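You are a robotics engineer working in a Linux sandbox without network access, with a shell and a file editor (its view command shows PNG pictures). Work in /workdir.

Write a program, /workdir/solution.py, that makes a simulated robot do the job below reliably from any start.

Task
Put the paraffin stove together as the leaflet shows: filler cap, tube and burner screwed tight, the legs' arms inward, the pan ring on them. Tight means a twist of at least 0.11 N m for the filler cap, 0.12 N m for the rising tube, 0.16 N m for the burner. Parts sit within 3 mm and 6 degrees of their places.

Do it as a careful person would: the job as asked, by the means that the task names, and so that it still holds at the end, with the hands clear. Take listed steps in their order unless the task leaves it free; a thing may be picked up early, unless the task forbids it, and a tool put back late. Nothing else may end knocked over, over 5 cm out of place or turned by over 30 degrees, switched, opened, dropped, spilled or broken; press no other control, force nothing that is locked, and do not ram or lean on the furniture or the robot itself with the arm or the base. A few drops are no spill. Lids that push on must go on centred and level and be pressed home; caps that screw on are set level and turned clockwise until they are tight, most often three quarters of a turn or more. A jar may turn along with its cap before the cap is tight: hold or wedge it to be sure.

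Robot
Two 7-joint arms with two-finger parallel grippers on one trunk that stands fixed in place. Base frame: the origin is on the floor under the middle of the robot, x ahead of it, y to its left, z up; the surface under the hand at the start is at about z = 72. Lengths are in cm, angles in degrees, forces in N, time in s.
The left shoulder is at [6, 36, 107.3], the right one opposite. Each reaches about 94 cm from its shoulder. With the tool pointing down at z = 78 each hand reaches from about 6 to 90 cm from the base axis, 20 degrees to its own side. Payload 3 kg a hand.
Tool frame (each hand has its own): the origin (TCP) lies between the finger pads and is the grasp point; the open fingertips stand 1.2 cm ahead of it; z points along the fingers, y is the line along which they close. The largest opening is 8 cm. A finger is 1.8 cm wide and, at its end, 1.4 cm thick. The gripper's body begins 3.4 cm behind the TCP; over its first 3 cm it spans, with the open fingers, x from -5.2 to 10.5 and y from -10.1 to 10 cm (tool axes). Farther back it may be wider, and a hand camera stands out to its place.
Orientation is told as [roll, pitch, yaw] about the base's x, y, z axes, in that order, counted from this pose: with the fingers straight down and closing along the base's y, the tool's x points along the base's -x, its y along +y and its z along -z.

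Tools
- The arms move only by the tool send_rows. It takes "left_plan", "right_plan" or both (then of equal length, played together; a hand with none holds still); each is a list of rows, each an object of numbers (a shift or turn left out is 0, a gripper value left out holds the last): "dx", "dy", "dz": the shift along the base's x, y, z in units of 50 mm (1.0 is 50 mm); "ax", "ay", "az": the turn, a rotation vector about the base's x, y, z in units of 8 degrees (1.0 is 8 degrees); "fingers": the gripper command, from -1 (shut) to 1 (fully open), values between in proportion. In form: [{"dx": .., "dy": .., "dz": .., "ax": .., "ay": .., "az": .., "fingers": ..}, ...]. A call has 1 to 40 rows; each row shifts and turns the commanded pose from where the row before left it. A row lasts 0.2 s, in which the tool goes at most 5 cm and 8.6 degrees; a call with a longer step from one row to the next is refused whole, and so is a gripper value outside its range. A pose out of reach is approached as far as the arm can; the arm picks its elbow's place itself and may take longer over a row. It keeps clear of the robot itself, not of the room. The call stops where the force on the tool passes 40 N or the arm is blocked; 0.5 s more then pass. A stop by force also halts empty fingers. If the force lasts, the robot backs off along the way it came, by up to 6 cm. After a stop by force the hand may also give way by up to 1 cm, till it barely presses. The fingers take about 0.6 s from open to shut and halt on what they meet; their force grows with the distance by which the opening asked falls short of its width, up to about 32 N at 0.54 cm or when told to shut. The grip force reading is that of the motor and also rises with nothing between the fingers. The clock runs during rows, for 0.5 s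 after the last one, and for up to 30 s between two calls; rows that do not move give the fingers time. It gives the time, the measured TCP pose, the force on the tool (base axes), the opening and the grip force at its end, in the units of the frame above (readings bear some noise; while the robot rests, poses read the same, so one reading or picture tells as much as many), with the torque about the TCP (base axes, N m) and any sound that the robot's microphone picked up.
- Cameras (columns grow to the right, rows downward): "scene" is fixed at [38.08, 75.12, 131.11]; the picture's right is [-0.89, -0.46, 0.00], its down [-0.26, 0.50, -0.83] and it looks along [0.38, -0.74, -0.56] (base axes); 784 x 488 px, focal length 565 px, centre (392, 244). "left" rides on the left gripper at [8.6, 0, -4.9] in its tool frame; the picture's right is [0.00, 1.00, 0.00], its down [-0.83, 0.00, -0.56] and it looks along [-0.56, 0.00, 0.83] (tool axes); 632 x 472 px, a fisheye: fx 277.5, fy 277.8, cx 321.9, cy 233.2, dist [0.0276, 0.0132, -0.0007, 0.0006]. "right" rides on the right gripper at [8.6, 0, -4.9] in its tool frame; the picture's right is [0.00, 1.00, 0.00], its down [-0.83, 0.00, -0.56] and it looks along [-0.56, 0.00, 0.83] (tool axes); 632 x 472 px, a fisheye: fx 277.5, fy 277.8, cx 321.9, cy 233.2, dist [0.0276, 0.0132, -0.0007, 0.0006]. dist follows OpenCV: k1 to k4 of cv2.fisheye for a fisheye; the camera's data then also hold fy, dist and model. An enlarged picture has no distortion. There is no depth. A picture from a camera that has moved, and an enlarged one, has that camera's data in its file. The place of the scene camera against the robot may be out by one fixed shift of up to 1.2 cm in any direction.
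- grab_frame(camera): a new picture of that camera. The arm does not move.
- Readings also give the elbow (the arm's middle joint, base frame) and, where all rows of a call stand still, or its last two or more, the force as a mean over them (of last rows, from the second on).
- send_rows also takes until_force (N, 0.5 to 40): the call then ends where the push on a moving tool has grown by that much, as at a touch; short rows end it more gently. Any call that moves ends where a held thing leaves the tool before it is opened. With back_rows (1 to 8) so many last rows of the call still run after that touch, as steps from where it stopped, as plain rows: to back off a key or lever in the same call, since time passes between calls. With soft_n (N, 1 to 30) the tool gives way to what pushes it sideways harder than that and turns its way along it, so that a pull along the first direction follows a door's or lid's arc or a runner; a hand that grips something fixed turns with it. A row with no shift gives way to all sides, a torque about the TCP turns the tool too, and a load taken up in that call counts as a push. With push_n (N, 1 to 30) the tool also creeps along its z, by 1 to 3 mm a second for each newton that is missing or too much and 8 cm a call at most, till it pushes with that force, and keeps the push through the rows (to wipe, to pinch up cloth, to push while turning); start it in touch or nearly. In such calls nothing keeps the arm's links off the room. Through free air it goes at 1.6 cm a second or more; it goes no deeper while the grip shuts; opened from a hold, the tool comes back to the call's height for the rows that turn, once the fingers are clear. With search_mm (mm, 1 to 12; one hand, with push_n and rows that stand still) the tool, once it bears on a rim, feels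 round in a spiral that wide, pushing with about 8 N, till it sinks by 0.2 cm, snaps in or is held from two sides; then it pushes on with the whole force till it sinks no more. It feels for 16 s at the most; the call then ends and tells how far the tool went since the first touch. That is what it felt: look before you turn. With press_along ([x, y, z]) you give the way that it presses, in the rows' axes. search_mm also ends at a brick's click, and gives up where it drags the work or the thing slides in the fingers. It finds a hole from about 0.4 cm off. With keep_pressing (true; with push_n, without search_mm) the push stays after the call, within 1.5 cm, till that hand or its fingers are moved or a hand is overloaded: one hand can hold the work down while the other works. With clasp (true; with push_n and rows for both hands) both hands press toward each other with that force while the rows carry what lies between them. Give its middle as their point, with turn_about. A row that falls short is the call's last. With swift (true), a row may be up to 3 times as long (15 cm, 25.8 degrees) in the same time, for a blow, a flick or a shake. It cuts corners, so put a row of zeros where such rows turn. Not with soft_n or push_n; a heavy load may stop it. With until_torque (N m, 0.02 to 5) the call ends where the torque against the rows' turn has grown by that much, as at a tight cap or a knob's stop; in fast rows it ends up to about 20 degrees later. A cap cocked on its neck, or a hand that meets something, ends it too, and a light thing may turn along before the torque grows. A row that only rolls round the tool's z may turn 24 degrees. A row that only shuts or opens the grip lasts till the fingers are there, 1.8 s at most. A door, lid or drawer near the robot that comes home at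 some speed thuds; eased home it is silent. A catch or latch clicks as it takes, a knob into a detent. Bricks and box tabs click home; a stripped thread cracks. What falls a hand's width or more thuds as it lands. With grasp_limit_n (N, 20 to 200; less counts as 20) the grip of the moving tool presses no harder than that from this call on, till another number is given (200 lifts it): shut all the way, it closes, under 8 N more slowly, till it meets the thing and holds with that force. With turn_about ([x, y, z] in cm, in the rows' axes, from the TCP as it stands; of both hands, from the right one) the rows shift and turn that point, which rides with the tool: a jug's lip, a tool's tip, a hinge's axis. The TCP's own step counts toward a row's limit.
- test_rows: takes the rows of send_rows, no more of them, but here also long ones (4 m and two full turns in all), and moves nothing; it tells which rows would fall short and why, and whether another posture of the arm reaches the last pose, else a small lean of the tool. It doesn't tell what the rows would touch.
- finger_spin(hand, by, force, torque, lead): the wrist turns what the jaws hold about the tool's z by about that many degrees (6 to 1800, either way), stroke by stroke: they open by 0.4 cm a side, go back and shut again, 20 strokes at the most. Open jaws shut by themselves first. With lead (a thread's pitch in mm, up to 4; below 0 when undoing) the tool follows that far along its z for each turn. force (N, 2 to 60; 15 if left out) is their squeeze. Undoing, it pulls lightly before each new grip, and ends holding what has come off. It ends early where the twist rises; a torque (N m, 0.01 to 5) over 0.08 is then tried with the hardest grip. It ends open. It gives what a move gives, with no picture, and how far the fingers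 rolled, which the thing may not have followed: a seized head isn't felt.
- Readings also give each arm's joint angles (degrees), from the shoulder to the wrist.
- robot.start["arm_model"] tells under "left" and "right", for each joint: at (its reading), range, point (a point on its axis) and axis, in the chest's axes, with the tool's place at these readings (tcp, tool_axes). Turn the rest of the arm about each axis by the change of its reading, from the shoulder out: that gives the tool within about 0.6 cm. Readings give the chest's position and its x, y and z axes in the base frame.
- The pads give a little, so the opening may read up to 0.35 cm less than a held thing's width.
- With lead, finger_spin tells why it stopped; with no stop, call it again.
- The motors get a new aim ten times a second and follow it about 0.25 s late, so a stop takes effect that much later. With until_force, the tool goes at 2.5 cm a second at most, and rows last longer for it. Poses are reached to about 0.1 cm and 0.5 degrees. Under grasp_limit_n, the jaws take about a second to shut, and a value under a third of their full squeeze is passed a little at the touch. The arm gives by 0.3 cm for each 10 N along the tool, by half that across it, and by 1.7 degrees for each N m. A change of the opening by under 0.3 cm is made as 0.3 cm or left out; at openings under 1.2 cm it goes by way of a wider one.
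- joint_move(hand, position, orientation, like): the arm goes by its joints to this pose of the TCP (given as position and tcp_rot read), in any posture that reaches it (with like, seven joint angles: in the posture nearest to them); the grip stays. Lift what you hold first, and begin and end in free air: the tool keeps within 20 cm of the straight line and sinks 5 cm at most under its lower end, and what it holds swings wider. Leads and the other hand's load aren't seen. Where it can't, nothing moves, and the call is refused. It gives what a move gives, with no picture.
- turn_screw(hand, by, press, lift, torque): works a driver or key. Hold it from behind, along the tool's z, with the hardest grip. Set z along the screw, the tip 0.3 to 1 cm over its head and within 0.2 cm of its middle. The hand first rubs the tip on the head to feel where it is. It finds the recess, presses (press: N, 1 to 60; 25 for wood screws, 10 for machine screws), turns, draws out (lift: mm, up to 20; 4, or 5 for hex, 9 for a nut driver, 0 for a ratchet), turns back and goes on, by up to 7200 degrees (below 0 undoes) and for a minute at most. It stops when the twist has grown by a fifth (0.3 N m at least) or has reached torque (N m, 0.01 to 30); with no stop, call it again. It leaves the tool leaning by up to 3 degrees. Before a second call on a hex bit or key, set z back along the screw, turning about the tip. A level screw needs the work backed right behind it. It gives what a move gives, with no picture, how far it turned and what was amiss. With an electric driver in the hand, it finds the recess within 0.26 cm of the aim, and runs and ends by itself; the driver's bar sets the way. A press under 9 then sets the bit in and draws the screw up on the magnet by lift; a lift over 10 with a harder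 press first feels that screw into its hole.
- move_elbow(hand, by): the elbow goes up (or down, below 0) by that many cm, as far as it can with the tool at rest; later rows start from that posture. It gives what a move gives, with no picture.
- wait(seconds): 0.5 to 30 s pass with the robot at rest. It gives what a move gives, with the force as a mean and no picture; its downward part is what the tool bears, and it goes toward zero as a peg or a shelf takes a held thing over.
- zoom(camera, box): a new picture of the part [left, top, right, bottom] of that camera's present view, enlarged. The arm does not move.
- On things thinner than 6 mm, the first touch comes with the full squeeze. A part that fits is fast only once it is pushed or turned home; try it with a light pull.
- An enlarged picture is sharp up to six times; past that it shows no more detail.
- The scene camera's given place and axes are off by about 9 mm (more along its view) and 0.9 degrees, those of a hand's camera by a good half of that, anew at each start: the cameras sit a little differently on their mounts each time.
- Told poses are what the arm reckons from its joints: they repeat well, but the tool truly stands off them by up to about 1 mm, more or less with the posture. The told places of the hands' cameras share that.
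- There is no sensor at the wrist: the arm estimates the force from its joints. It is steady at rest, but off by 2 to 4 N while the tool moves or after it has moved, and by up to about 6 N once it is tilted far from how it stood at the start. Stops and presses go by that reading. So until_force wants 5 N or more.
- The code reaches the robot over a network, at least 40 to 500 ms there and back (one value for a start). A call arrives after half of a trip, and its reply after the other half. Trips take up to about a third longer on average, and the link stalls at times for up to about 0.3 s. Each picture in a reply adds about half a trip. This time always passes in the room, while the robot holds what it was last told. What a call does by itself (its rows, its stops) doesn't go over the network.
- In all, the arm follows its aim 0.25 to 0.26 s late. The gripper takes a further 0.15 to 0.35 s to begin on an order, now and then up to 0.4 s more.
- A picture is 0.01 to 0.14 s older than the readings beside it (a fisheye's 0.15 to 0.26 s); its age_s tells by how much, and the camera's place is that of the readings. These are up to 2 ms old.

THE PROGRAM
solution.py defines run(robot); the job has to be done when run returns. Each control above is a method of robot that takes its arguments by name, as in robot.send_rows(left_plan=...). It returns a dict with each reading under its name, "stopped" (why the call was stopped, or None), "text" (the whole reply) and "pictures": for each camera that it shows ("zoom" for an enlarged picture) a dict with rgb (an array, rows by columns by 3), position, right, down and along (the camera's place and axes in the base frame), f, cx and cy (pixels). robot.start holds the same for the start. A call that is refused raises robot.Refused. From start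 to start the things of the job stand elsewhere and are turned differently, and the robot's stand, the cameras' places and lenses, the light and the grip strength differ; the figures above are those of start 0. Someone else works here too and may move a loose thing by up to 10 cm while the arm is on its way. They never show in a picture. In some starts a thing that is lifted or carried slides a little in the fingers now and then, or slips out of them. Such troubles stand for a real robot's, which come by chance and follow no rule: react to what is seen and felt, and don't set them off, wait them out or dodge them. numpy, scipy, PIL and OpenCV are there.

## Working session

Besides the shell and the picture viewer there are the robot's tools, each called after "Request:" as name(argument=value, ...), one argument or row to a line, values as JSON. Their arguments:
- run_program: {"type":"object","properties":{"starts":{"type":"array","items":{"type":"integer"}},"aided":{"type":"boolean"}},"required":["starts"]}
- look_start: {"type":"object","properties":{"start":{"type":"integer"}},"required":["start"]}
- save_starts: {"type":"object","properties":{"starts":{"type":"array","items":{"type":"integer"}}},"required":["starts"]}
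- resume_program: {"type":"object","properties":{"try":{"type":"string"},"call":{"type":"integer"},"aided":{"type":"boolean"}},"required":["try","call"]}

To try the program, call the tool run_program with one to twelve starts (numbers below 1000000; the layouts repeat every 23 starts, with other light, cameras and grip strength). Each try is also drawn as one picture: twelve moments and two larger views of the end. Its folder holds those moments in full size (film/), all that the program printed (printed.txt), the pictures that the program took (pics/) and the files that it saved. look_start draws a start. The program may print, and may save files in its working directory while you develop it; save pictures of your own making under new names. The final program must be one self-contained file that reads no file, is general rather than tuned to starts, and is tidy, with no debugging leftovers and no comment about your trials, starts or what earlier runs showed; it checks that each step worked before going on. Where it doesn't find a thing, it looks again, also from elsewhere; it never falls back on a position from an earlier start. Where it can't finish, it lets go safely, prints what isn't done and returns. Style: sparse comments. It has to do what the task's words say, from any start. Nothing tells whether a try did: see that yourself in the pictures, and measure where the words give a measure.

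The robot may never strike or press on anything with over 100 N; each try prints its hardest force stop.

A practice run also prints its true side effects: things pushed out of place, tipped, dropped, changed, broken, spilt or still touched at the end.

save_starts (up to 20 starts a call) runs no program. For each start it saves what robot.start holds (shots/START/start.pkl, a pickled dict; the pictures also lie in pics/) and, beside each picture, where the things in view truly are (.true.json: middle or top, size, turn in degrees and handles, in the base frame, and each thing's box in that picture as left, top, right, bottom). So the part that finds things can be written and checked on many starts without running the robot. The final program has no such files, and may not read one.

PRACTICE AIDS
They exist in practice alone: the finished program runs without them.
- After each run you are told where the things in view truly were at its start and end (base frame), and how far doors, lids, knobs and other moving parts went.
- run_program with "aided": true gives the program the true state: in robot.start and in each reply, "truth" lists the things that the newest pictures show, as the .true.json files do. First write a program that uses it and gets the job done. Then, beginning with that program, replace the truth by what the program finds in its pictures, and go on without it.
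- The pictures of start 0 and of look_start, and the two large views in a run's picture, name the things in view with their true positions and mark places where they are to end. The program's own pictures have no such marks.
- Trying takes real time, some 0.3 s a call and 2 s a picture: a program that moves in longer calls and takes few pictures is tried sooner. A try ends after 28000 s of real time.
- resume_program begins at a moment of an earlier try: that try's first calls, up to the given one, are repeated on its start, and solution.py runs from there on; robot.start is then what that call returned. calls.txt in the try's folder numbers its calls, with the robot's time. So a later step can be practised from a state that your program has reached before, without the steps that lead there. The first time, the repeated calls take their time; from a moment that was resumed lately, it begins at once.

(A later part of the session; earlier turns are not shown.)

```bash
cd /workdir/dev; ls; wc -l p*.py; cat mk.sh; cat e14.py
```

```text
ba.py
ck.py
dbg.py
devtools.py
dims_f.py
dims_l.py
dims_p.py
dims_p2.py
dims_t.py
e1.py
e10.py
e11.py
e12.py
e13.py
e14.py
e2.py
e3.py
e4.py
e5.py
e6.py
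e7.py
e8.py
e9.py
ed.py
lay.py
lib0.py
mk.sh
mock.py
mont.py
off.py
old
p0_head.py
p1_vision.py
p2_models.py
p3_arm.py
p4_find.py
p5_plan.py
p6_bench.py
p7_hands.py
p8_job.py
p9_run.py
rp.py
sim.py
t1.py
t10.py
t11.py
t12.py
t13.py
t14.py
t15.py
t16.py
t2.py
t3.py
t4.py
t5.py
t6.py
t7.py
t8.py
t9.py
tri.py
   83 p0_head.py
  248 p1_vision.py
   69 p2_models.py
  165 p3_arm.py
  199 p4_find.py
  141 p5_plan.py
  299 p6_bench.py
  366 p7_hands.py
  281 p8_job.py
   25 p9_run.py
 1876 total
cd /workdir/dev; cat p0_head.py p1_vision.py p2_models.py p3_arm.py p4_find.py p5_plan.py p6_bench.py p7_hands.py p8_job.py p9_run.py "$@" > ../solution.py; python3 -c "exec(open('/workdir/solution.py').read())"
# practice only: lets go of parts at random points of their way
DROP=dict(parts=SMALL,p=0,only=True)
_init2=Job.__init__
def init2(b,robot):
    _init2(b,robot); rng=np.random.default_rng(int(abs(robot.start['left_position'][0])*1000)); done=set(); carry=b.carry; RD['patience']=24
    if DROP['only']:
        und=b.undone; b.undone=lambda: [n for n in und() if n in DROP['parts']]
    def dropping(goal,height):
        h=b.held
        if h.name in DROP['parts'] and h.name not in done and h.base=='tank':
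            done.add(h.name)
            if rng.random()<DROP['p']:
                arm=h.arm; b.make_room(arm); G=shifted(goal,EZ*height)@inv(h.H); A,B=b.way(arm,G,arm.opening,0)
                path=arm.between(arm.aim,A,1)+arm.between(A,B,2)+arm.between(B,G,1); k=int(rng.integers(len(path)))
                arm.follow(path[:k+1]); c=apply(h.T,middle(h.name)); arm.grip(min(8,arm.opening+2.5)); arm.grip(8); 
                print(f" LETGO@{c[0]:.0f},{c[1]:.0f},{c[2]:.0f}",end=''); b.check_hold()
        return carry(goal,height)
    b.carry=dropping
    ident=b.search
    def search():
        m=b.missing(); ident()
        for n in m:
            if n in b.loose and n in b.upset: T=b.loose[n]; c=apply(T,middle(n)); print(f" found({c[0]:.0f},{c[1]:.0f},t{angle(T[:3,2],EZ):.0f}){err(n,T)}",end='')
    b.search=search
Job.__init__=init2
```

```bash
cd /workdir/dev; cat p0_head.py p1_vision.py p2_models.py
```

```text
"""Assembles the paraffin stove in the order of its leaflet. Lengths in cm, angles in degrees."""
import collections
import copy
import functools
import itertools

import cv2
import numpy as np
from scipy import ndimage
from scipy.spatial import cKDTree
from scipy.spatial.transform import Rotation

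EX, EY, EZ = np.eye(3)
DOWN = np.diag([-1.0, 1.0, -1.0])
TABLE = 72.0


def rot(vector):
    return Rotation.from_rotvec(np.asarray(vector, float), degrees=True).as_matrix()


def rotvec(R):
    return Rotation.from_matrix(R[..., :3, :3]).as_rotvec(degrees=True)


def pose(p=(0, 0, 0), R=np.eye(3)):
    T = np.eye(4)
    T[:3, :3], T[:3, 3] = R, p
    return T


def flat(x, y, z, yaw=0.0):
    return pose((x, y, z), rot(EZ * yaw))


def apply(T, P):
    return np.asarray(P, float) @ T[:3, :3].T + T[:3, 3]


def shifted(T, d):
    return pose(T[:3, 3] + d, T[:3, :3])


def nudged(T, twist):
    return pose(T[:3, 3] + twist[:3], rot(twist[3:]) @ T[:3, :3])


inv, norm = np.linalg.inv, np.linalg.norm


def unit(v):
    return v / np.maximum(norm(v, axis=-1, keepdims=True), 1e-12)


def heading(v):
    return np.degrees(np.arctan2(v[1], v[0]))


def angle(a, b):
    return np.degrees(np.arccos(np.clip(unit(a) @ unit(b), -1, 1)))


def turned(T, pivot, vector):
    return pose(pivot, rot(vector)) @ shifted(T, -pivot)


def swung(T, pivot, point, seen):
    """T turned about a pivot, so that one of its points moves toward where it was seen."""
    return turned(T, pivot, unit(np.cross(point - pivot, seen - pivot)) * angle(point - pivot, seen - pivot))


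def first(items):
    return items[0]


def second(items):
    return items[1]


def wrap(a, period=360.0):
    return (a + period / 2) % period - period / 2


# ---------------------------------------------------------------- pictures and edge fitting

class View:
    """A picture with its camera's pose T (columns: right, down, along)."""

    def __init__(self, picture, T):
        self.picture, self.T = picture, T
        self.eye = T[:3, 3]
        self.rgb = picture["rgb"]
        self.f = np.array([picture["f"], picture.get("fy", picture["f"])])
        self.centre = np.array([picture["cx"], picture["cy"]]) - 0.5
        self.dist = picture["dist"] if picture.get("model") == "fisheye" else None
        self.smooth = cv2.GaussianBlur(self.rgb.astype(np.float32), (0, 0), 0.7)

    def project(self, P):
        q = (P - self.eye) @ self.T[:3, :3]
        if self.dist is None:
            return self.centre + self.f * q[..., :2] / np.maximum(q[..., 2:], 0.1)
        r = np.maximum(norm(q[..., :2], axis=-1, keepdims=True), 1e-9)
        t = np.arctan2(r, q[..., 2:])
        k1, k2, k3, k4 = self.dist
        t2 = t * t
        return self.centre + self.f * q[..., :2] / r * t * (1 + t2 * (k1 + t2 * (k2 + t2 * (k3 + t2 * k4))))

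    def inside(self, uv, margin=3):
        h, w = self.rgb.shape[:2]
        ok = (uv[..., 0] > margin) & (uv[..., 0] < w - 1 - margin) & (uv[..., 1] > margin) & (uv[..., 1] < h - 1 - margin)
        if self.dist is not None:
            ok &= norm(uv - self.centre, axis=-1) < 305
        return ok

    def sample(self, uv):
        uv = uv.astype(np.float32)
        return cv2.remap(self.smooth, uv[..., 0], uv[..., 1], cv2.INTER_LINEAR, borderMode=cv2.BORDER_REPLICATE)

    def scale(self, P):
        """Pixels per cm at P."""
        return self.f[0] / norm(P - self.eye)

    def silhouette(self, faces):
        mask = np.zeros(self.rgb.shape[:2], np.uint8)
        ahead = ((faces - self.eye) @ self.T[:3, 2]).min(1) > 0.5
        for corners in np.rint(self.project(faces[ahead]) * 8).astype(np.int32):
            cv2.fillConvexPoly(mask, corners, 1, shift=3)
        return mask


class Mesh:
    """Solids as (vertices, faces); its creases and outline are the edges that a picture shows."""

    def __init__(self, *solids, wires=(), short_edges=1.0):
        vertices, triangles, edges = [], [], []
        for V, faces in solids:
            base, sides = len(vertices), {}
            vertices += list(V)
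            for face in faces:
                Q = V[list(face)]
                n = unit(np.cross(Q, np.roll(Q, -1, 0)).sum(0))
                triangles += [(base + face[0], base + a, base + b) for a, b in zip(face[1:], face[2:])]
                for a, b in zip(face, face[1:] + face[:1]):
                    sides.setdefault((min(a, b), max(a, b)), []).append(n)
            edges += [(base + a, base + b, n[0], n[-1]) for (a, b), n in sides.items()]
        for a, b in wires:
            edges.append((len(vertices), len(vertices) + 1, np.zeros(3), np.zeros(3)))
            vertices += [a, b]
        self.V = np.array(vertices, float)
        self.triangles = np.array(triangles, int).reshape(-1, 3)
        self.a, self.b, self.n0, self.n1 = (np.array(column) for column in zip(*edges))
        self.wire = ~self.n0.any(1)
        self.crease = (self.n0 * self.n1).sum(1) < np.cos(np.radians(33))
        self.focus = np.zeros(3), np.inf
        self.weight = np.where(norm(self.V[self.a] - self.V[self.b], axis=1) < 0.55, short_edges, 1.0)

    def near(self, point, radius):
        """The same mesh, with only the edges within a ball counting."""
        part = copy.copy(self)
        part.focus = point, radius
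        return part

    def faces_at(self, T):
        return apply(T, self.V)[self.triangles]

    def cloud(self):
        """Points all over the surface, about 0.4 cm apart."""
        points = []
        for a, b, c in self.V[self.triangles]:
            n = int(max(norm(b - a), norm(c - a), norm(c - b)) / 0.3) + 1
            i, j = np.triu_indices(n + 1)
            points.append(a + np.outer(i / n, b - a) + np.outer(1 - j / n, c - a))
        points = np.concatenate(points)
        return points[np.unique(np.rint(points / 0.4), axis=0, return_index=True)[1]]

    def edge_points(self, T, view, blockers=(), gap=7.0):
        """Evenly spaced visible edge points, as vertex pairs and the fractions between them."""
        eye = apply(inv(T), view.eye)
        sight = eye - self.V[self.a]
        front0, front1 = (self.n0 * sight).sum(1) > 0, (self.n1 * sight).sum(1) > 0
        shown = np.flatnonzero((front0 != front1) | (self.crease & front0) | self.wire)
        V = apply(T, self.V)
        uv = view.project(V)
        length = np.minimum(norm(uv[self.a[shown]] - uv[self.b[shown]], axis=1), 900) * self.weight[shown]
        ends = np.cumsum(length)
        at = np.arange(gap / 2, ends[-1], gap)
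        k = np.searchsorted(ends, at)
        s = 1 - (ends[k] - at) / length[k]
        a, b, outline = self.a[shown[k]], self.b[shown[k]], (front0 != front1)[shown[k]] | self.wire[shown[k]]
        P = V[a] + s[:, None] * (V[b] - V[a])
        ok = view.inside(view.project(P)) & ((P - view.eye) @ view.T[:3, 2] > 1)
        ok &= norm(P - apply(T, self.focus[0]), axis=1) < self.focus[1]
        ok[ok] = ~hidden(P[ok], view.eye, np.concatenate([V[self.triangles], *blockers]))
        return a[ok], b[ok], s[ok], outline[ok]


def hidden(P, eye, triangles):
    A = triangles - eye
    normal = np.cross(A[:, 1] - A[:, 0], A[:, 2] - A[:, 0])
    front = (normal * A[:, 0]).sum(1) < -1e-9
    A, normal, D = A[front], normal[front], P - eye
    hit = np.ones((len(P), len(A)), bool)
    for i in range(3):
        hit &= D @ np.cross(A[:, i], A[:, (i + 1) % 3]).T <= 1e-9
    rows, cols = np.nonzero(hit)
    t = (normal[cols] * A[cols, 0]).sum(1) / np.minimum((normal[cols] * D[rows]).sum(1), -1e-12)
    out = np.zeros(len(P), bool)
    out[rows[(1 - t) * norm(D[rows], axis=1) > 0.04]] = True
    return out


def lathe(profile, sides=48, T=np.eye(4)):
    """Solid of revolution from (radius, height) pairs, counter-clockwise in that plane."""
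    phi = (np.arange(sides) + 0.5) * 2 * np.pi / sides
    V, rings = [], []
    for r, z in profile:
        rings.append([len(V) + (i if r else 0) for i in range(sides)])
        V += [(r * np.cos(p), r * np.sin(p), z) for p in (phi if r else phi[:1])]
    if profile[0] == profile[-1]:
        rings[-1] = rings[0]
    faces = [list(dict.fromkeys([lo[i - 1], lo[i], hi[i], hi[i - 1]]))
             for lo, hi in zip(rings, rings[1:]) for i in range(sides)]
    return apply(T, V), faces


def stack(rectangles, T=np.eye(4)):
    """Solid through rectangles (half x, half y, height), closed at both ends."""
    V = [(sx * x, sy * y, z) for x, y, z in rectangles for sx, sy in ((1, 1), (-1, 1), (-1, -1), (1, -1))]
    top = len(V) - 4
    faces = [[k + (i + 3) % 4, k + i, k + 4 + i, k + 4 + (i + 3) % 4] for k in range(0, top, 4) for i in range(4)]
    return apply(T, V), faces + [[3, 2, 1, 0], [top, top + 1, top + 2, top + 3]]


def box(low, high):
    low, high = np.array(low, float), np.array(high, float)
    x, y, z = (high - low) / 2
    return stack([(x, y, -z), (x, y, z)], pose((low + high) / 2))


def sheet(outline, half):
    """Flat part from its (x, z) outline, counter-clockwise, all of it in sight of its first corner."""
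    n = len(outline)
    V = np.array([(x, y, z) for y in (-half, half) for x, z in outline])
    faces = [[i, (i - 1) % n, n + (i - 1) % n, n + i] for i in range(n)]
    return V, faces + [list(range(n)), [n] + list(range(2 * n - 1, n, -1))]


class Probe:
    """Edge strength of a picture along the normals of a mesh's edge points."""

    def __init__(self, mesh, T, view, reach, blockers=()):
        self.view, self.reach = view, reach
        gap = np.clip(0.1 * view.scale(T[:3, 3]), 3.0, 7.0)
        self.a, self.b, self.s, self.outline = mesh.edge_points(T, view, blockers, gap)
        V = apply(T, mesh.V)
        self.P = self.points(V)
        self.uv = view.project(self.P)
        along = unit(view.project(self.P + 0.02 * unit(V[self.b] - V[self.a])) - self.uv)
        self.normal = along[:, ::-1] * (1, -1)
        self.steps = np.arange(-reach, reach + 1.0)
        self.slope = np.zeros((len(self.P), len(self.steps)))
        if len(self.P):
            line = self.uv[:, None] + self.normal[:, None] * np.arange(-reach - 1, reach + 2.0)[:, None]
            colour = sum(view.sample(line + k * along[:, None]) for k in (-2.4, -1.2, 0, 1.2, 2.4)) / 5
            self.slope = norm(colour[:, 2:] - colour[:, :-2], axis=2) / 2

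    def points(self, V):
        return V[self.a] + self.s[:, None] * (V[self.b] - V[self.a])

    def offsets(self, P):
        return ((self.view.project(P) - self.uv) * self.normal).sum(-1)

    def jacobian(self, origin):
        arm = self.P - origin
        moves = [np.broadcast_to(e, arm.shape) for e in np.eye(3)] + [np.cross(e, arm) * np.pi / 180 for e in np.eye(3)]
        return np.stack([self.offsets(self.P + 0.01 * m) / 0.01 for m in moves], 1)

    def peaks(self):
        """Strength (0 to 1) and exact place of each local maximum."""
        g = self.slope
        left, right = np.roll(g, 1, 1), np.roll(g, -1, 1)
        top = (g >= left) & (g > right)
        top[:, [0, -1]] = False
        place = self.steps + np.where(top, 0.5 * (right - left) / np.maximum(2 * g - left - right, 1e-6), 0)
        return top * g * g / (g * g + 9.0), place


def fit(mesh, T, views, spread, blockers=(), search=0.0):
    """Moves a mesh onto the edges in the views. spread is the doubt in x, y, z and the three turns;
    search (cm) first tries shifts that wide. Returns the pose and the share of edges that match."""
    spread = np.maximum(np.array(spread, float), 1e-4)
    scale = max(view.scale(T[:3, 3]) for view in views)

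    def probes(reach):
        found = [Probe(mesh, T, view, reach, blockers) for view in views]
        J = np.concatenate([p.jacobian(T[:3, 3]) for p in found])
        strength, place = (np.concatenate(c) for c in zip(*(p.peaks() for p in found)))
        return J, strength, place

    if search:
        reach = int(search * scale * 1.3) + 6
        J, strength, _ = probes(reach)
        if len(J) < 12:
            return T, 0.0
        step = max(search / 14, 1.5 / scale)
        field = ndimage.gaussian_filter1d(strength, max(1.0, 0.6 * step * scale), axis=1)
        weak = np.linalg.eigh((J[:, :3] * spread[:3]).T @ (J[:, :3] * spread[:3]))[1]
        axes = [unit(spread[:3] * weak[:, i]) for i in (2, 1, 0)]
        ticks = np.arange(-search, search + 1e-6, step)
        depths = np.linspace(-search, search, 7) if spread[:3].min() > 0.1 else [0.0]
        shifts = np.array(list(itertools.product(ticks, ticks, depths))) @ np.array(axes)
        index = np.clip(np.rint(shifts @ J[:, :3].T).astype(int) + reach, 0, 2 * reach)
        T = shifted(T, shifts[field[np.arange(len(J)), index].sum(1).argmax()])
    moved = np.zeros(6)
    for widths in ((7, 5, 4), (4, 3, 2.2), (2.2, 1.5, 1.2), (1.2, 1.0, 1.0)):
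        J, strength, place = probes(int(2.5 * widths[0]) + 3)
        if len(J) < 12:
            return T, 0.0
        delta, rows = np.zeros(6), np.arange(len(J))
        for width in np.repeat(widths, 2):
            miss = place - (J @ delta)[:, None]
            pull = strength * np.exp(-0.5 * (miss / width) ** 2)
            best = pull.argmax(1)
            w = pull[rows, best] / (2.0 * width) ** 2
            delta = np.linalg.solve((J.T * w) @ J + np.diag(spread ** -2),
                                    (J.T * w) @ place[rows, best] - moved * spread ** -2)
        T, moved = nudged(T, delta), moved + delta
    return T, float((strength * np.exp(-0.5 * (miss / 1.5) ** 2)).max(1).mean())


# ---------------------------------------------------------------- shapes of the things

SOCKET_RADIUS, SOCKET_FLOOR, SOCKET_TOP, SOCKET_ANGLES = 7.04, 2.0, 5.0, (90, 210, 330)
FILLER_AT = (0.0, -4.3)


def tank_mesh():
    dome = [(4.45 + 1.74 * np.cos(t), 4.27 + 2.0 * np.sin(t)) for t in np.linspace(0, 1.3, 7)]
    pump = [(0, 0), (0.9, 0), (0.9, 1.25), (1.04, 1.25), (1.04, 2.06), (0.2, 2.06), (0.2, 3.2), (0.9, 3.34), (0.9, 3.55), (0, 3.8)]
    socket = [(0.82, 0.52, 0), (0.855, 0.555, SOCKET_TOP), (0.72, 0.42, SOCKET_TOP), (0.57, 0.27, 4.7)]
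    return Mesh(
        lathe([(0, 1.54), (6.265, 1.54), (6.265, 1.7), (6.19, 1.9)] + dome + [(0, 6.5)]),
        lathe([(0, 6), (1.2, 6), (1.2, 7.0), (0.385, 7.0), (0.385, 7.85), (0.29, 8.0), (0, 8.0)], 24),
        lathe([(0, 5.3), (1.1, 5.3), (1.1, 7.2), (0.48, 7.2), (0.48, 7.92), (0.4, 8.1), (0, 8.1)], 24, pose((*FILLER_AT, 0))),
        lathe(pump, 20, flat(0, 0, 0, 30) @ pose((5.6, 0, 4.65), rot((0, 68, 0)))),
        *[stack(socket, flat(0, 0, 0, a) @ pose((SOCKET_RADIUS, 0, 0))) for a in SOCKET_ANGLES])


def pad_edges(opening):
    lines = []
    for side in (1, -1):
        for ends in (((0.741, 0.15, 1.083), (0.741, 0.85, 1.083)), ((0.865, 0.954, 0.85), (0.865, 0.954, -0.45)),
                     ((0.78, 0.811, -0.584), (-0.72, 0.811, -0.584)), ((-0.807, 0.12, -0.584), (-0.807, 0.75, -0.584))):
            lines.append([(x, side * (opening / 2 + y), z) for x, y, z in ends])
    return Mesh(wires=lines)


def finger_faces(opening):
    """Slightly oversized fingers and palm, as what hides things from the hand's camera."""
    solids = [box((-2.2, -10.2, -10), (2.2, 10.2, -3.3))]
    for side in (1, -1):
        for low, high in (((-0.95, -0.04, -0.66), (0.95, 1.6, 1.3)), ((-1.0, 0.75, -1.6), (1.0, 2.4, -0.5)),
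                          ((-1.1, 1.2, -3.4), (1.1, 2.9, -1.5))):
            y = sorted(side * (opening / 2 + v) for v in (low[1], high[1]))
            solids.append(box((low[0], y[0], low[2]), (high[0], y[1], high[2])))
    return Mesh(*solids).faces_at(np.eye(4))


PROFILES = {
    "filler cap": (12, [(0, 1.0), (0.52, 1.0), (0.52, 0), (1.1, 0), (1.1, 1.2), (0.8, 1.4), (0, 1.4)]),
    "rising tube": (12, [(0, 1.2), (0.43, 1.2), (0.43, 0.08), (0.52, 0), (1.1, 0), (1.1, 2.2), (0.75, 2.4), (0.75, 3.2),
                         (0.9, 3.2), (0.9, 3.4), (0.385, 3.4), (0.385, 4.5), (0.29, 4.7), (0, 4.7)]),
    "spirit cup": (48, [(0.45, 0), (2.0, 0), (2.2, 0.2), (2.2, 1.2), (2.05, 1.2), (2.05, 0.5), (2.02, 0.4), (1.95, 0.33), (1.85, 0.3),
                        (0.45, 0.3), (0.45, 0)]),
    "burner": (48, [(0, 1.2), (0.43, 1.2), (0.43, 0), (1.3, 0), (1.3, 1.6), (2.1, 2.1), (2.1, 3.2), (0.8, 3.2), (0.8, 3.85),
                    (0.65, 4.0), (0, 4.0)]),
    "inner cap": (48, [(0, 1.0), (0.9, 1.0), (0.9, 0), (1.25, 0), (1.25, 1.15), (1.1, 1.3), (0, 1.3)]),
    "outer cap": (48, [(0, 1.5), (1.4, 1.5), (1.4, 0), (1.8, 0), (1.8, 1.55), (1.4, 1.8), (0, 1.8)]),
    "pan ring": (48, [(4.8, 0), (6.2, 0), (6.2, 0.77), (4.8, 0.77), (4.8, 0)]),
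}
MESHES = {name: Mesh(lathe(profile, sides)) for name, (sides, profile) in PROFILES.items()}
MESHES["tank"] = tank_mesh()
LEGS = ("first leg", "second leg", "third leg")
MESHES.update(dict.fromkeys(LEGS, Mesh(sheet([(-0.5, 14.1), (-0.5, 0), (0.5, 0), (0.5, 16), (-0.1, 16), (-0.5, 15.5),
                                              (-0.5, 15.2), (-3.4, 15.2), (-3.4, 14.7)], 0.2), short_edges=3.0)))
LEG_TOP = np.array([-1.2, 0, 15.0])
LEG_ARM, LEG_SHAFT = np.linspace((-3.2, 0, 15.2), (0.3, 0, 15.2), 8), np.linspace((0, 0, 0.4), (0, 0, 15.6), 16)
SLOTS = [pose((0, y, 0.8)) for y in (-5.5, 0, 5.5)]
MESHES["holder"] = Mesh(box((-3, -8, 0), (3, 8, 0.8)),
                        *[stack([(1.4, 1.1, 0), (1.4, 1.1, 2.8), (0.68, 0.38, 2.8), (0.57, 0.27, 2.5)], T) for T in SLOTS])

SMALL = ("filler cap", "rising tube", "spirit cup", "burner", "inner cap", "outer cap")
ORDER = SMALL + LEGS + ("pan ring",)
SOCKETS = [flat(0, 0, 0, a) @ pose((SOCKET_RADIUS, 0, SOCKET_FLOOR)) for a in SOCKET_ANGLES]
SEATS = {"filler cap": (*FILLER_AT, 7.2), "rising tube": (0, 0, 7.0), "spirit cup": (0, 0, 10.4), "burner": (0, 0, 10.7),
         "inner cap": (0, 0, 13.9), "outer cap": (0, 0, 13.9), "pan ring": (0, 0, 17.2)}
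TINTS = {"inner cap": "cool", "outer cap": "dark", "pan ring": "dark", **dict.fromkeys(LEGS, "cool")}
```

```bash
cd /workdir/dev; cat p3_arm.py p4_find.py
```

```text
# ---------------------------------------------------------------- one arm

SHOULDERS = {"left": np.array([6.0, 36.0, 107.3]), "right": np.array([6.0, -36.0, 107.3])}
ROLL_RANGE = {"left": (-195.0, 105.0), "right": (-105.0, 195.0)}
FULL_REACH = 71.9


def wrist(side, p, z):
    """Distance from the shoulder to the wrist, and the way from the tool's axis to the wrist."""
    to_shoulder = SHOULDERS[side] - (p - 20.7 * z)
    way = unit(to_shoulder - (to_shoulder @ z) * z)
    return norm(to_shoulder - 8.8 * way), way


def roll_of(side, T):
    """The last joint's angle, roughly, counted anticlockwise from above."""
    z, way = T[:3, 2], wrist(side, T[:3, 3], T[:3, 2])[1]
    middle = np.mean(ROLL_RANGE[side])
    return middle + wrap(np.degrees(np.arctan2(-np.cross(way, T[:3, 0]) @ z, way @ T[:3, 0])) - middle)


def with_roll(side, p, z, roll):
    x = rot(-z * roll) @ wrist(side, p, z)[1]
    return pose(p, np.column_stack([x, np.cross(z, x), z]))


class Arm:
    def __init__(self, robot, side, readings):
        self.robot, self.side, self.readings = robot, side, readings
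        self.aim = self.T
        picture = self.call("grab_frame", camera=side)["pictures"][side]
        self.mount = inv(self.T) @ pose(picture["position"], Rotation.from_matrix(
            np.column_stack([picture["right"], picture["down"], picture["along"]])).as_matrix())
        self.lens = View(picture, np.eye(4))

    def reading(self, name):
        return np.array(self.readings[f"{self.side}_{name}"], float)

    @property
    def T(self):
        return pose(self.reading("position"), Rotation.from_euler("xyz", self.reading("tcp_rot"), degrees=True).as_matrix() @ DOWN)

    @property
    def opening(self):
        return float(self.reading("opening"))

    @property
    def squeeze(self):
        return float(self.reading("grasp_force"))

    def call(self, name, **arguments):
        reply = getattr(self.robot, name)(**arguments)
        self.readings.update(reply)
        return reply

    def rows(self, poses, opening=None):
        rows, last = [], self.aim
        for T in poses:
            step = np.r_[(T[:3, 3] - last[:3, 3]) / 5, rotvec(T[:3, :3] @ last[:3, :3].T) / 8]
            rows.append(dict(zip(("dx", "dy", "dz", "ax", "ay", "az"), map(float, step))))
            last = T
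        if opening is not None:
            rows[0]["fingers"] = float(np.clip(opening / 4 - 1, -1, 1))
        return rows

    def follow(self, poses, opening=None, **options):
        """Sends the tool through the poses; returns why it stopped early, if it did."""
        for i in range(0, len(poses), 40):
            part = poses[i:i + 40]
            stopped = self.call("send_rows", **{f"{self.side}_plan": self.rows(part, opening)}, **options)["stopped"]
            off = inv(part[-1]) @ self.T
            self.aim = self.T if stopped or norm(off[:3, 3]) > 0.16 or norm(rotvec(off)) > 0.9 else part[-1]
            if stopped or (i + 40 < len(poses) and (norm(off[:3, 3]) > 0.8 or norm(rotvec(off)) > 1)):
                return stopped or f"the {self.side} hand fell short"
        return None

    def between(self, A, B, step=4.0, turn=7.5):
        """Poses from A to B on a straight line, the last joint keeping within its range."""
        rolls = roll_of(self.side, A), roll_of(self.side, B)

        def at(s):
            p = A[:3, 3] + s * (B[:3, 3] - A[:3, 3])
            return with_roll(self.side, p, unit(A[:3, 2] + s * (B[:3, 2] - A[:3, 2])), rolls[0] + s * (rolls[1] - rolls[0]))

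        def straight(s):
            return nudged(A, s * np.r_[B[:3, 3] - A[:3, 3], rotvec(B[:3, :3] @ A[:3, :3].T)])

        if abs(rolls[1] - rolls[0]) < 60:
            at = straight
        count = max(1, int(np.ceil(norm(B[:3, 3] - A[:3, 3]) / step)))
        while True:
            poses = [at(s) for s in np.linspace(0, 1, count + 1)]
            widest = max(norm(rotvec(P[:3, :3] @ Q[:3, :3].T)) for P, Q in zip(poses, poses[1:]))
            if widest <= turn:
                return poses[1:]
            count = max(count + 1, int(count * widest / turn))

    def go(self, *targets, opening=None, step=4.0, turn=7.5, **options):
        poses = []
        for T in targets:
            poses += self.between(poses[-1] if poses else self.aim, T, step, turn)
        return self.follow(poses, opening, **options)

    def settle(self, target):
        """Takes out the last fraction of a millimetre that the joints' friction leaves."""
        for _ in range(3):
            miss = np.r_[target[:3, 3] - self.T[:3, 3], rotvec(target[:3, :3] @ self.T[:3, :3].T)]
            if norm(miss[:3] * (1, 1, 0.5)) < 0.03 and norm(miss[3:]) < 0.3 or norm(miss) > 3:
                break
            self.follow([nudged(self.aim, 0.8 * miss)])

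    def can_reach(self, *targets):
        poses = [self.aim]
        for T in targets:
            poses += self.between(poses[-1], T, 25, 60)
        return "fall short" not in self.robot.test_rows(**{f"{self.side}_plan": self.rows(poses[1:41])})["text"]

    def grip(self, opening, **options):
        self.follow([self.aim], opening, **options)

    def frame(self):
        return View(self.call("grab_frame", camera=self.side)["pictures"][self.side], self.T @ self.mount)

    def look(self, point, radius):
        """An enlarged picture of a ball around a point in the base frame."""
        camera = self.T @ self.mount
        q = apply(inv(camera), point)
        u, v = self.lens.project(q) + 0.5
        half = float(np.clip(self.lens.f[0] * np.arcsin(min(radius / norm(q), 0.8)), 53, 200))
        u, v = float(np.clip(u, half, 632 - half)), float(np.clip(v, half, 472 - half))
        reply = self.call("zoom", camera=self.side, box=[u - half, v - half, u + half, v + half])
        return View(reply["pictures"]["zoom"], camera)

    def blockers(self):
        return apply(self.T, finger_faces(self.opening))

    def calibrate(self):
        """Finds the camera's true seat on the hand from its view of the open finger pads."""
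        T, half = self.T, self.opening / 2
        self.mount = pose(-pad_shift(View(self.frame().picture, self.mount), half)) @ self.mount
        views = [self.look(apply(T, (0, side * (half + 0.5), 0.2)), 1.9) for side in (1, -1)]
        pads, doubt = pad_edges(self.opening), (1, 1, 1, 1.5, 1.5, 1.5)
        found, score = fit(pads, fit(pads, T, views, doubt, search=0.3)[0], views, doubt)
        if score > 0.7:
            self.mount = inv(found) @ T @ self.mount
        return score


def pad_shift(view, half):
    """Where the dark pads seem to be in the tool's frame, to a millimetre or so."""
    along, across = (-0.4, 0, 0.4, 0.8), (-0.6, 0, 0.6)
    dark = [(0.865, y, z) for y in (0.45, 0.83) for z in along] + [(x, y, -0.584) for x in across for y in (0.2, 0.68)]
    light = ([(0.865, 1.1, z) for z in along] + [(x, 0.96, -0.6) for x in across]
             + [(0.85, y, 1.28) for y in (0.3, 0.7)] + [(-1.1, y, -0.584) for y in (0.2, 0.6)])
    P = np.array([(x, side * (half + y), z) for x, y, z in dark + light for side in (1, -1)])
    sign = np.repeat([-1 / len(dark)] * len(dark) + [1 / len(light)] * len(light), 2)
    level = 0.45 * np.median(view.smooth[100:400, 100:530])
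    best = np.zeros(3)
    for ticks in (np.arange(-2.1, 2.11, 0.14), np.arange(-0.2, 0.21, 0.04)):
        shifts = best + np.array(list(itertools.product(ticks, repeat=3)))
        grey = view.sample(view.project(shifts[:, None] + P)).mean(-1)
        best = shifts[(np.tanh(2.5 * (grey / level - 1)) @ sign).argmax()]
    return best


# ---------------------------------------------------------------- finding things on the table

CELL = 0.25
GRID = np.stack(np.meshgrid(np.arange(44, 108, CELL), np.arange(-60, 66, CELL), TABLE, indexing="ij"), -1)[:, :, 0]
LYING, UPSIDE_DOWN = rot((0, 90, 0)), rot((180, 0, 0))


def middle(name):
    V = MESHES[name].V
    return np.array([0, 0, V[:, 2].max() / 2])


def hoop(name):
    """A circle of points within a round part."""
    return middle(name) + (MESHES[name].V[:, 0].max() - 0.35) * rot(np.outer(np.arange(0, 360, 20), EZ))[..., 0]


def resting(name, R, x=0.0, y=0.0):
    """Pose of a thing that rests on the table, turned by R, with its middle over (x, y)."""
    centre = R @ middle(name)
    return pose((x - centre[0], y - centre[1], TABLE - (MESHES[name].V @ R[2]).min()), R)


def postures(name, fallen):
    """The ways in which a thing may rest, each as the list of its headings."""
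    def headings(R, span, step):
        return [rot(EZ * a) @ R for a in range(0, span, step)]

    if name == "tank":
        return [headings(np.eye(3), 360, 4)]
    if name == "holder":
        return [headings(np.eye(3), 180, 6)]
    if name in LEGS:
        return [headings(rot((side, 0, 0)), 360, 4) for side in (90, -90) if fallen]
    ways = [[np.eye(3)]]
    if name in SMALL and (fallen or name == "rising tube"):
        ways.append(headings(LYING, 360, 15))
    if fallen and name not in ("rising tube", "burner", "pan ring"):
        ways.append([UPSIDE_DOWN])
    return ways


def disc(radius):
    return cv2.getStructuringElement(cv2.MORPH_ELLIPSE, (2 * int(radius) + 1,) * 2)


def grown(mask, radius):
    return cv2.dilate(mask, disc(radius))


@functools.cache
def stencils(name, fallen):
    """For each resting pose, the outline from above as a filter: positive on the thing, negative around it."""
    half = int((norm(MESHES[name].V - middle(name), axis=1).max() + 1) / CELL)
    out = []
    for turns in postures(name, fallen):
        out.append([])
        for R in turns:
            mask = np.zeros((2 * half + 1,) * 2, np.uint8)
            for corners in np.rint((MESHES[name].faces_at(resting(name, R))[..., 1::-1] / CELL + half) * 8):
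                cv2.fillConvexPoly(mask, corners.astype(np.int32), 1, shift=3)
            rim = grown(mask, 0.8 / CELL) - mask
            out[-1].append((R, np.float32(mask / mask.sum() - rim / rim.sum())))
    return out


class Overview:
    """A wide picture, sorted by how its colours differ from the table's."""

    def __init__(self, view, fingers):
        self.view, self.fingers, self.known = view, fingers, {}
        self.clear = 1 - grown(view.silhouette(fingers), 6)
        logs = np.log(view.smooth + 4)
        top = self.chart(self.clear, 0) * (abs(GRID[..., 0] - 74) < 14) * (abs(GRID[..., 1]) < 48) > 0.5
        warmth, light = (c - np.median(self.chart(c, 0)[top]) for c in (logs[..., 0] - logs[..., 2], logs[..., 1]))
        warm = np.clip((warmth - 0.09) / 0.14, 0, 1)
        self.tints = {"warm": warm, "cool": np.clip((-warmth - 0.05) / 0.09, 0, 1),
                      "dark": np.clip((-light - 0.45) / 0.35, 0, 1) * (1 - warm)}

    def at(self, image, P):
        uv = np.float32(self.view.project(P))
        return cv2.remap(np.float32(image), uv[..., 0], uv[..., 1], cv2.INTER_LINEAR)

    def chart(self, image, height):
        """The image redrawn on a level plane at that height over the table."""
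        return self.at(image, GRID + EZ * height)

    def cover(self, poses):
        """Marks the things at these poses, and no others, as accounted for."""
        self.known = {name: self.known.get(name) for name in poses}
        for name, T in poses.items():
            if not self.known[name]:
                faces = MESHES[name].faces_at(T)
                self.known[name] = faces, grown(self.view.silhouette(faces), 2)

    def blockers(self, name):
        return [self.fingers] + [faces for other, (faces, _) in self.known.items() if other != name]

    def open_for(self, name):
        masks = [mask for other, (_, mask) in self.known.items() if other != name]
        return self.clear & (1 - np.maximum.reduce(masks)) if masks else self.clear

    def share_seen(self, name, T):
        uv = self.view.project(apply(T, MESHES[name].cloud))
        u, v = np.int32(uv[self.view.inside(uv)]).T
        return self.open_for(name)[v, u].sum() / len(uv)

    def contrast(self, name, T):
        """How much more of the thing's own colour lies within its outline than around it."""
        mask, seen = self.view.silhouette(MESHES[name].faces_at(T)), self.open_for(name)
        rim = grown(mask, 0.6 * self.view.scale(T[:3, 3])) - mask
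        within, around = (self.tints[TINTS.get(name, "warm")][(m & seen) > 0] for m in (mask, rim))
        return within.mean() - around.mean() if len(within) and len(around) else 0.0

    def lacks(self, name, T, play):
        """Whether the top of a steel or black part is in sight, and yet its colour doesn't show within that play."""
        P = apply(T, LEG_ARM if name in LEGS else hoop(name) + middle(name))
        P = P[self.view.inside(self.view.project(P), 12) & ~hidden(P, self.view.eye, np.concatenate(self.blockers(name)))]
        tint = grown(self.tints[TINTS[name]], play * self.view.scale(T[:3, 3]))
        return len(P) > 5 and self.at(tint, P[None]).mean() < 0.5

    def unexplained(self, name):
        """Charts of where a part's colour shows though no known thing has it, and of where it could show."""
        twins = [mask for other, (_, mask) in self.known.items() if TINTS.get(other) == TINTS[name]]
        free = self.clear * (1 - grown(np.maximum.reduce(twins + [0 * self.clear]), 3))
        tint = self.chart(self.tints[TINTS[name]] * (1 - self.tints["dark"] * (TINTS[name] != "dark")), 0)
        free = self.chart(free, 0)
        return cv2.morphologyEx(tint, cv2.MORPH_TOPHAT, disc(2.6 / CELL)) * free, free

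    def refit(self, name, T, search=0.8):
        T, score = fit(MESHES[name], T, [self.view], (0.6, 0.6, 0.02, 0, 0, 6), self.blockers(name), search)
        return score * self.contrast(name, T), name, T

    def guesses(self, name, fallen, region):
        """Rated poses within a region of the grid in which the thing could be what the picture shows."""
        tint = self.tints[TINTS.get(name, "warm")] * self.open_for(name)
        for posture in stencils(name, fallen):
            height = apply(resting(name, posture[0][0]), middle(name))[2] - TABLE
            chart = self.chart(tint, 0.8 if name == "holder" else height)
            match = np.array([cv2.filter2D(chart, -1, stencil) for _, stencil in posture])
            best = match.max(0) * region
            peaks = np.argwhere((best == ndimage.maximum_filter(best, 13)) & (best > max(0.35, best.max() - 0.35)))
            for i, j in sorted(peaks, key=lambda at: -best[tuple(at)])[:4]:
                T = resting(name, posture[match[:, i, j].argmax()][0], *GRID[i, j, :2])
                if self.share_seen(name, T) < (0.9 if name == "tank" else 0.7):
                    continue
                guess = self.refit(name, T, 1.5 if name == "tank" else 0.8)
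                yield guess
                if len(posture) > 1:
                    turns = [resting(name, R, *apply(guess[2], middle(name))[:2]) for R, _ in posture]
                    score = np.array([self.contrast(name, T) for T in turns])
                    tops = np.flatnonzero((score >= np.roll(score, 1)) & (score >= np.roll(score, -1)))
                    for k in sorted(tops, key=lambda k: -score[k])[:3]:
                        yield self.refit(name, turns[k])

    def bare_table(self):
        return self.chart(self.clear * (np.maximum.reduce(list(self.tints.values())) < 0.3), 0) > 0.5

    def leaflet_foot(self):
        """The frame of the line where the table's colour gives way to paper, with x pointing behind it."""
        paper, table = self.chart(self.clear * self.tints["cool"], 0), self.bare_table()
        best = 0.0, None
        for x, yaw in itertools.product(np.arange(84, 105, 0.5), range(-12, 13, 2)):
            T = flat(x, 5, TABLE, yaw)
            before, behind = (cells(apply(T, np.outer(np.arange(-18, 19), EY) + EX * d)) for d in (-0.7, 0.7))
            best = max(best, ((table[before] * paper[behind]).mean(), T), key=lambda b: b[0])
        return best


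def propped_pose(name, overviews, usable):
    """The rough pose of a part that leans on other things, and how well the pictures agree on it."""
    charts = [(seen.view.eye, usable * np.array(seen.unexplained(name))) for seen in overviews]

    def evidence(P):
        colour, shown = sum(chart[(..., *cells(eye + (P - eye) * (eye[2] - TABLE) / (eye[2] - P[..., 2:])))] for eye, chart in charts)
        return colour / np.maximum(shown, 5) * (P[..., 2] > TABLE)

    space = GRID[::2, ::2, None] + np.outer(np.arange(0.3, 20, 0.6), EZ)
    seeds, rng = space[evidence(space) > 0.5], np.random.default_rng(0)
    if not len(seeds):
        return None, 0.0
    spine = (LEG_SHAFT if name in LEGS else hoop(name)) - middle(name)
    R = Rotation.random(30000, rng).as_matrix()
    centres = rng.choice(seeds, len(R)) - np.einsum("nij,nj->ni", R, rng.choice(spine, len(R)))
    for spread in np.geomspace(0.8, 0.05, 12):
        score = evidence(centres[:, None] + np.einsum("nij,kj->nki", R, spine)).mean(1)
        best = np.argsort(-score)[:40].repeat(60)
        noise = rng.normal(0, spread, (len(best), 6)) * (np.arange(len(best)) % 60 > 0)[:, None]
        centres, R = centres[best] + noise[:, :3], rot(8 * noise[:, 3:]) @ R[best]
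    z = R[0, :, 2] * np.sign(R[0, 2, 2]) if name in (*LEGS, "pan ring") else EZ
    x = unit(np.cross(EZ + 1e-3 * EX, z))
    return pose(centres[0], np.column_stack([x, np.cross(z, x), z])) @ pose(-middle(name)), score.max()


def cells(P):
    index = np.rint((P[..., :2] - GRID[0, 0, :2]) / CELL).astype(int)
    return tuple(np.moveaxis(np.clip(index, 0, np.array(GRID.shape[:2]) - 1), -1, 0))
```

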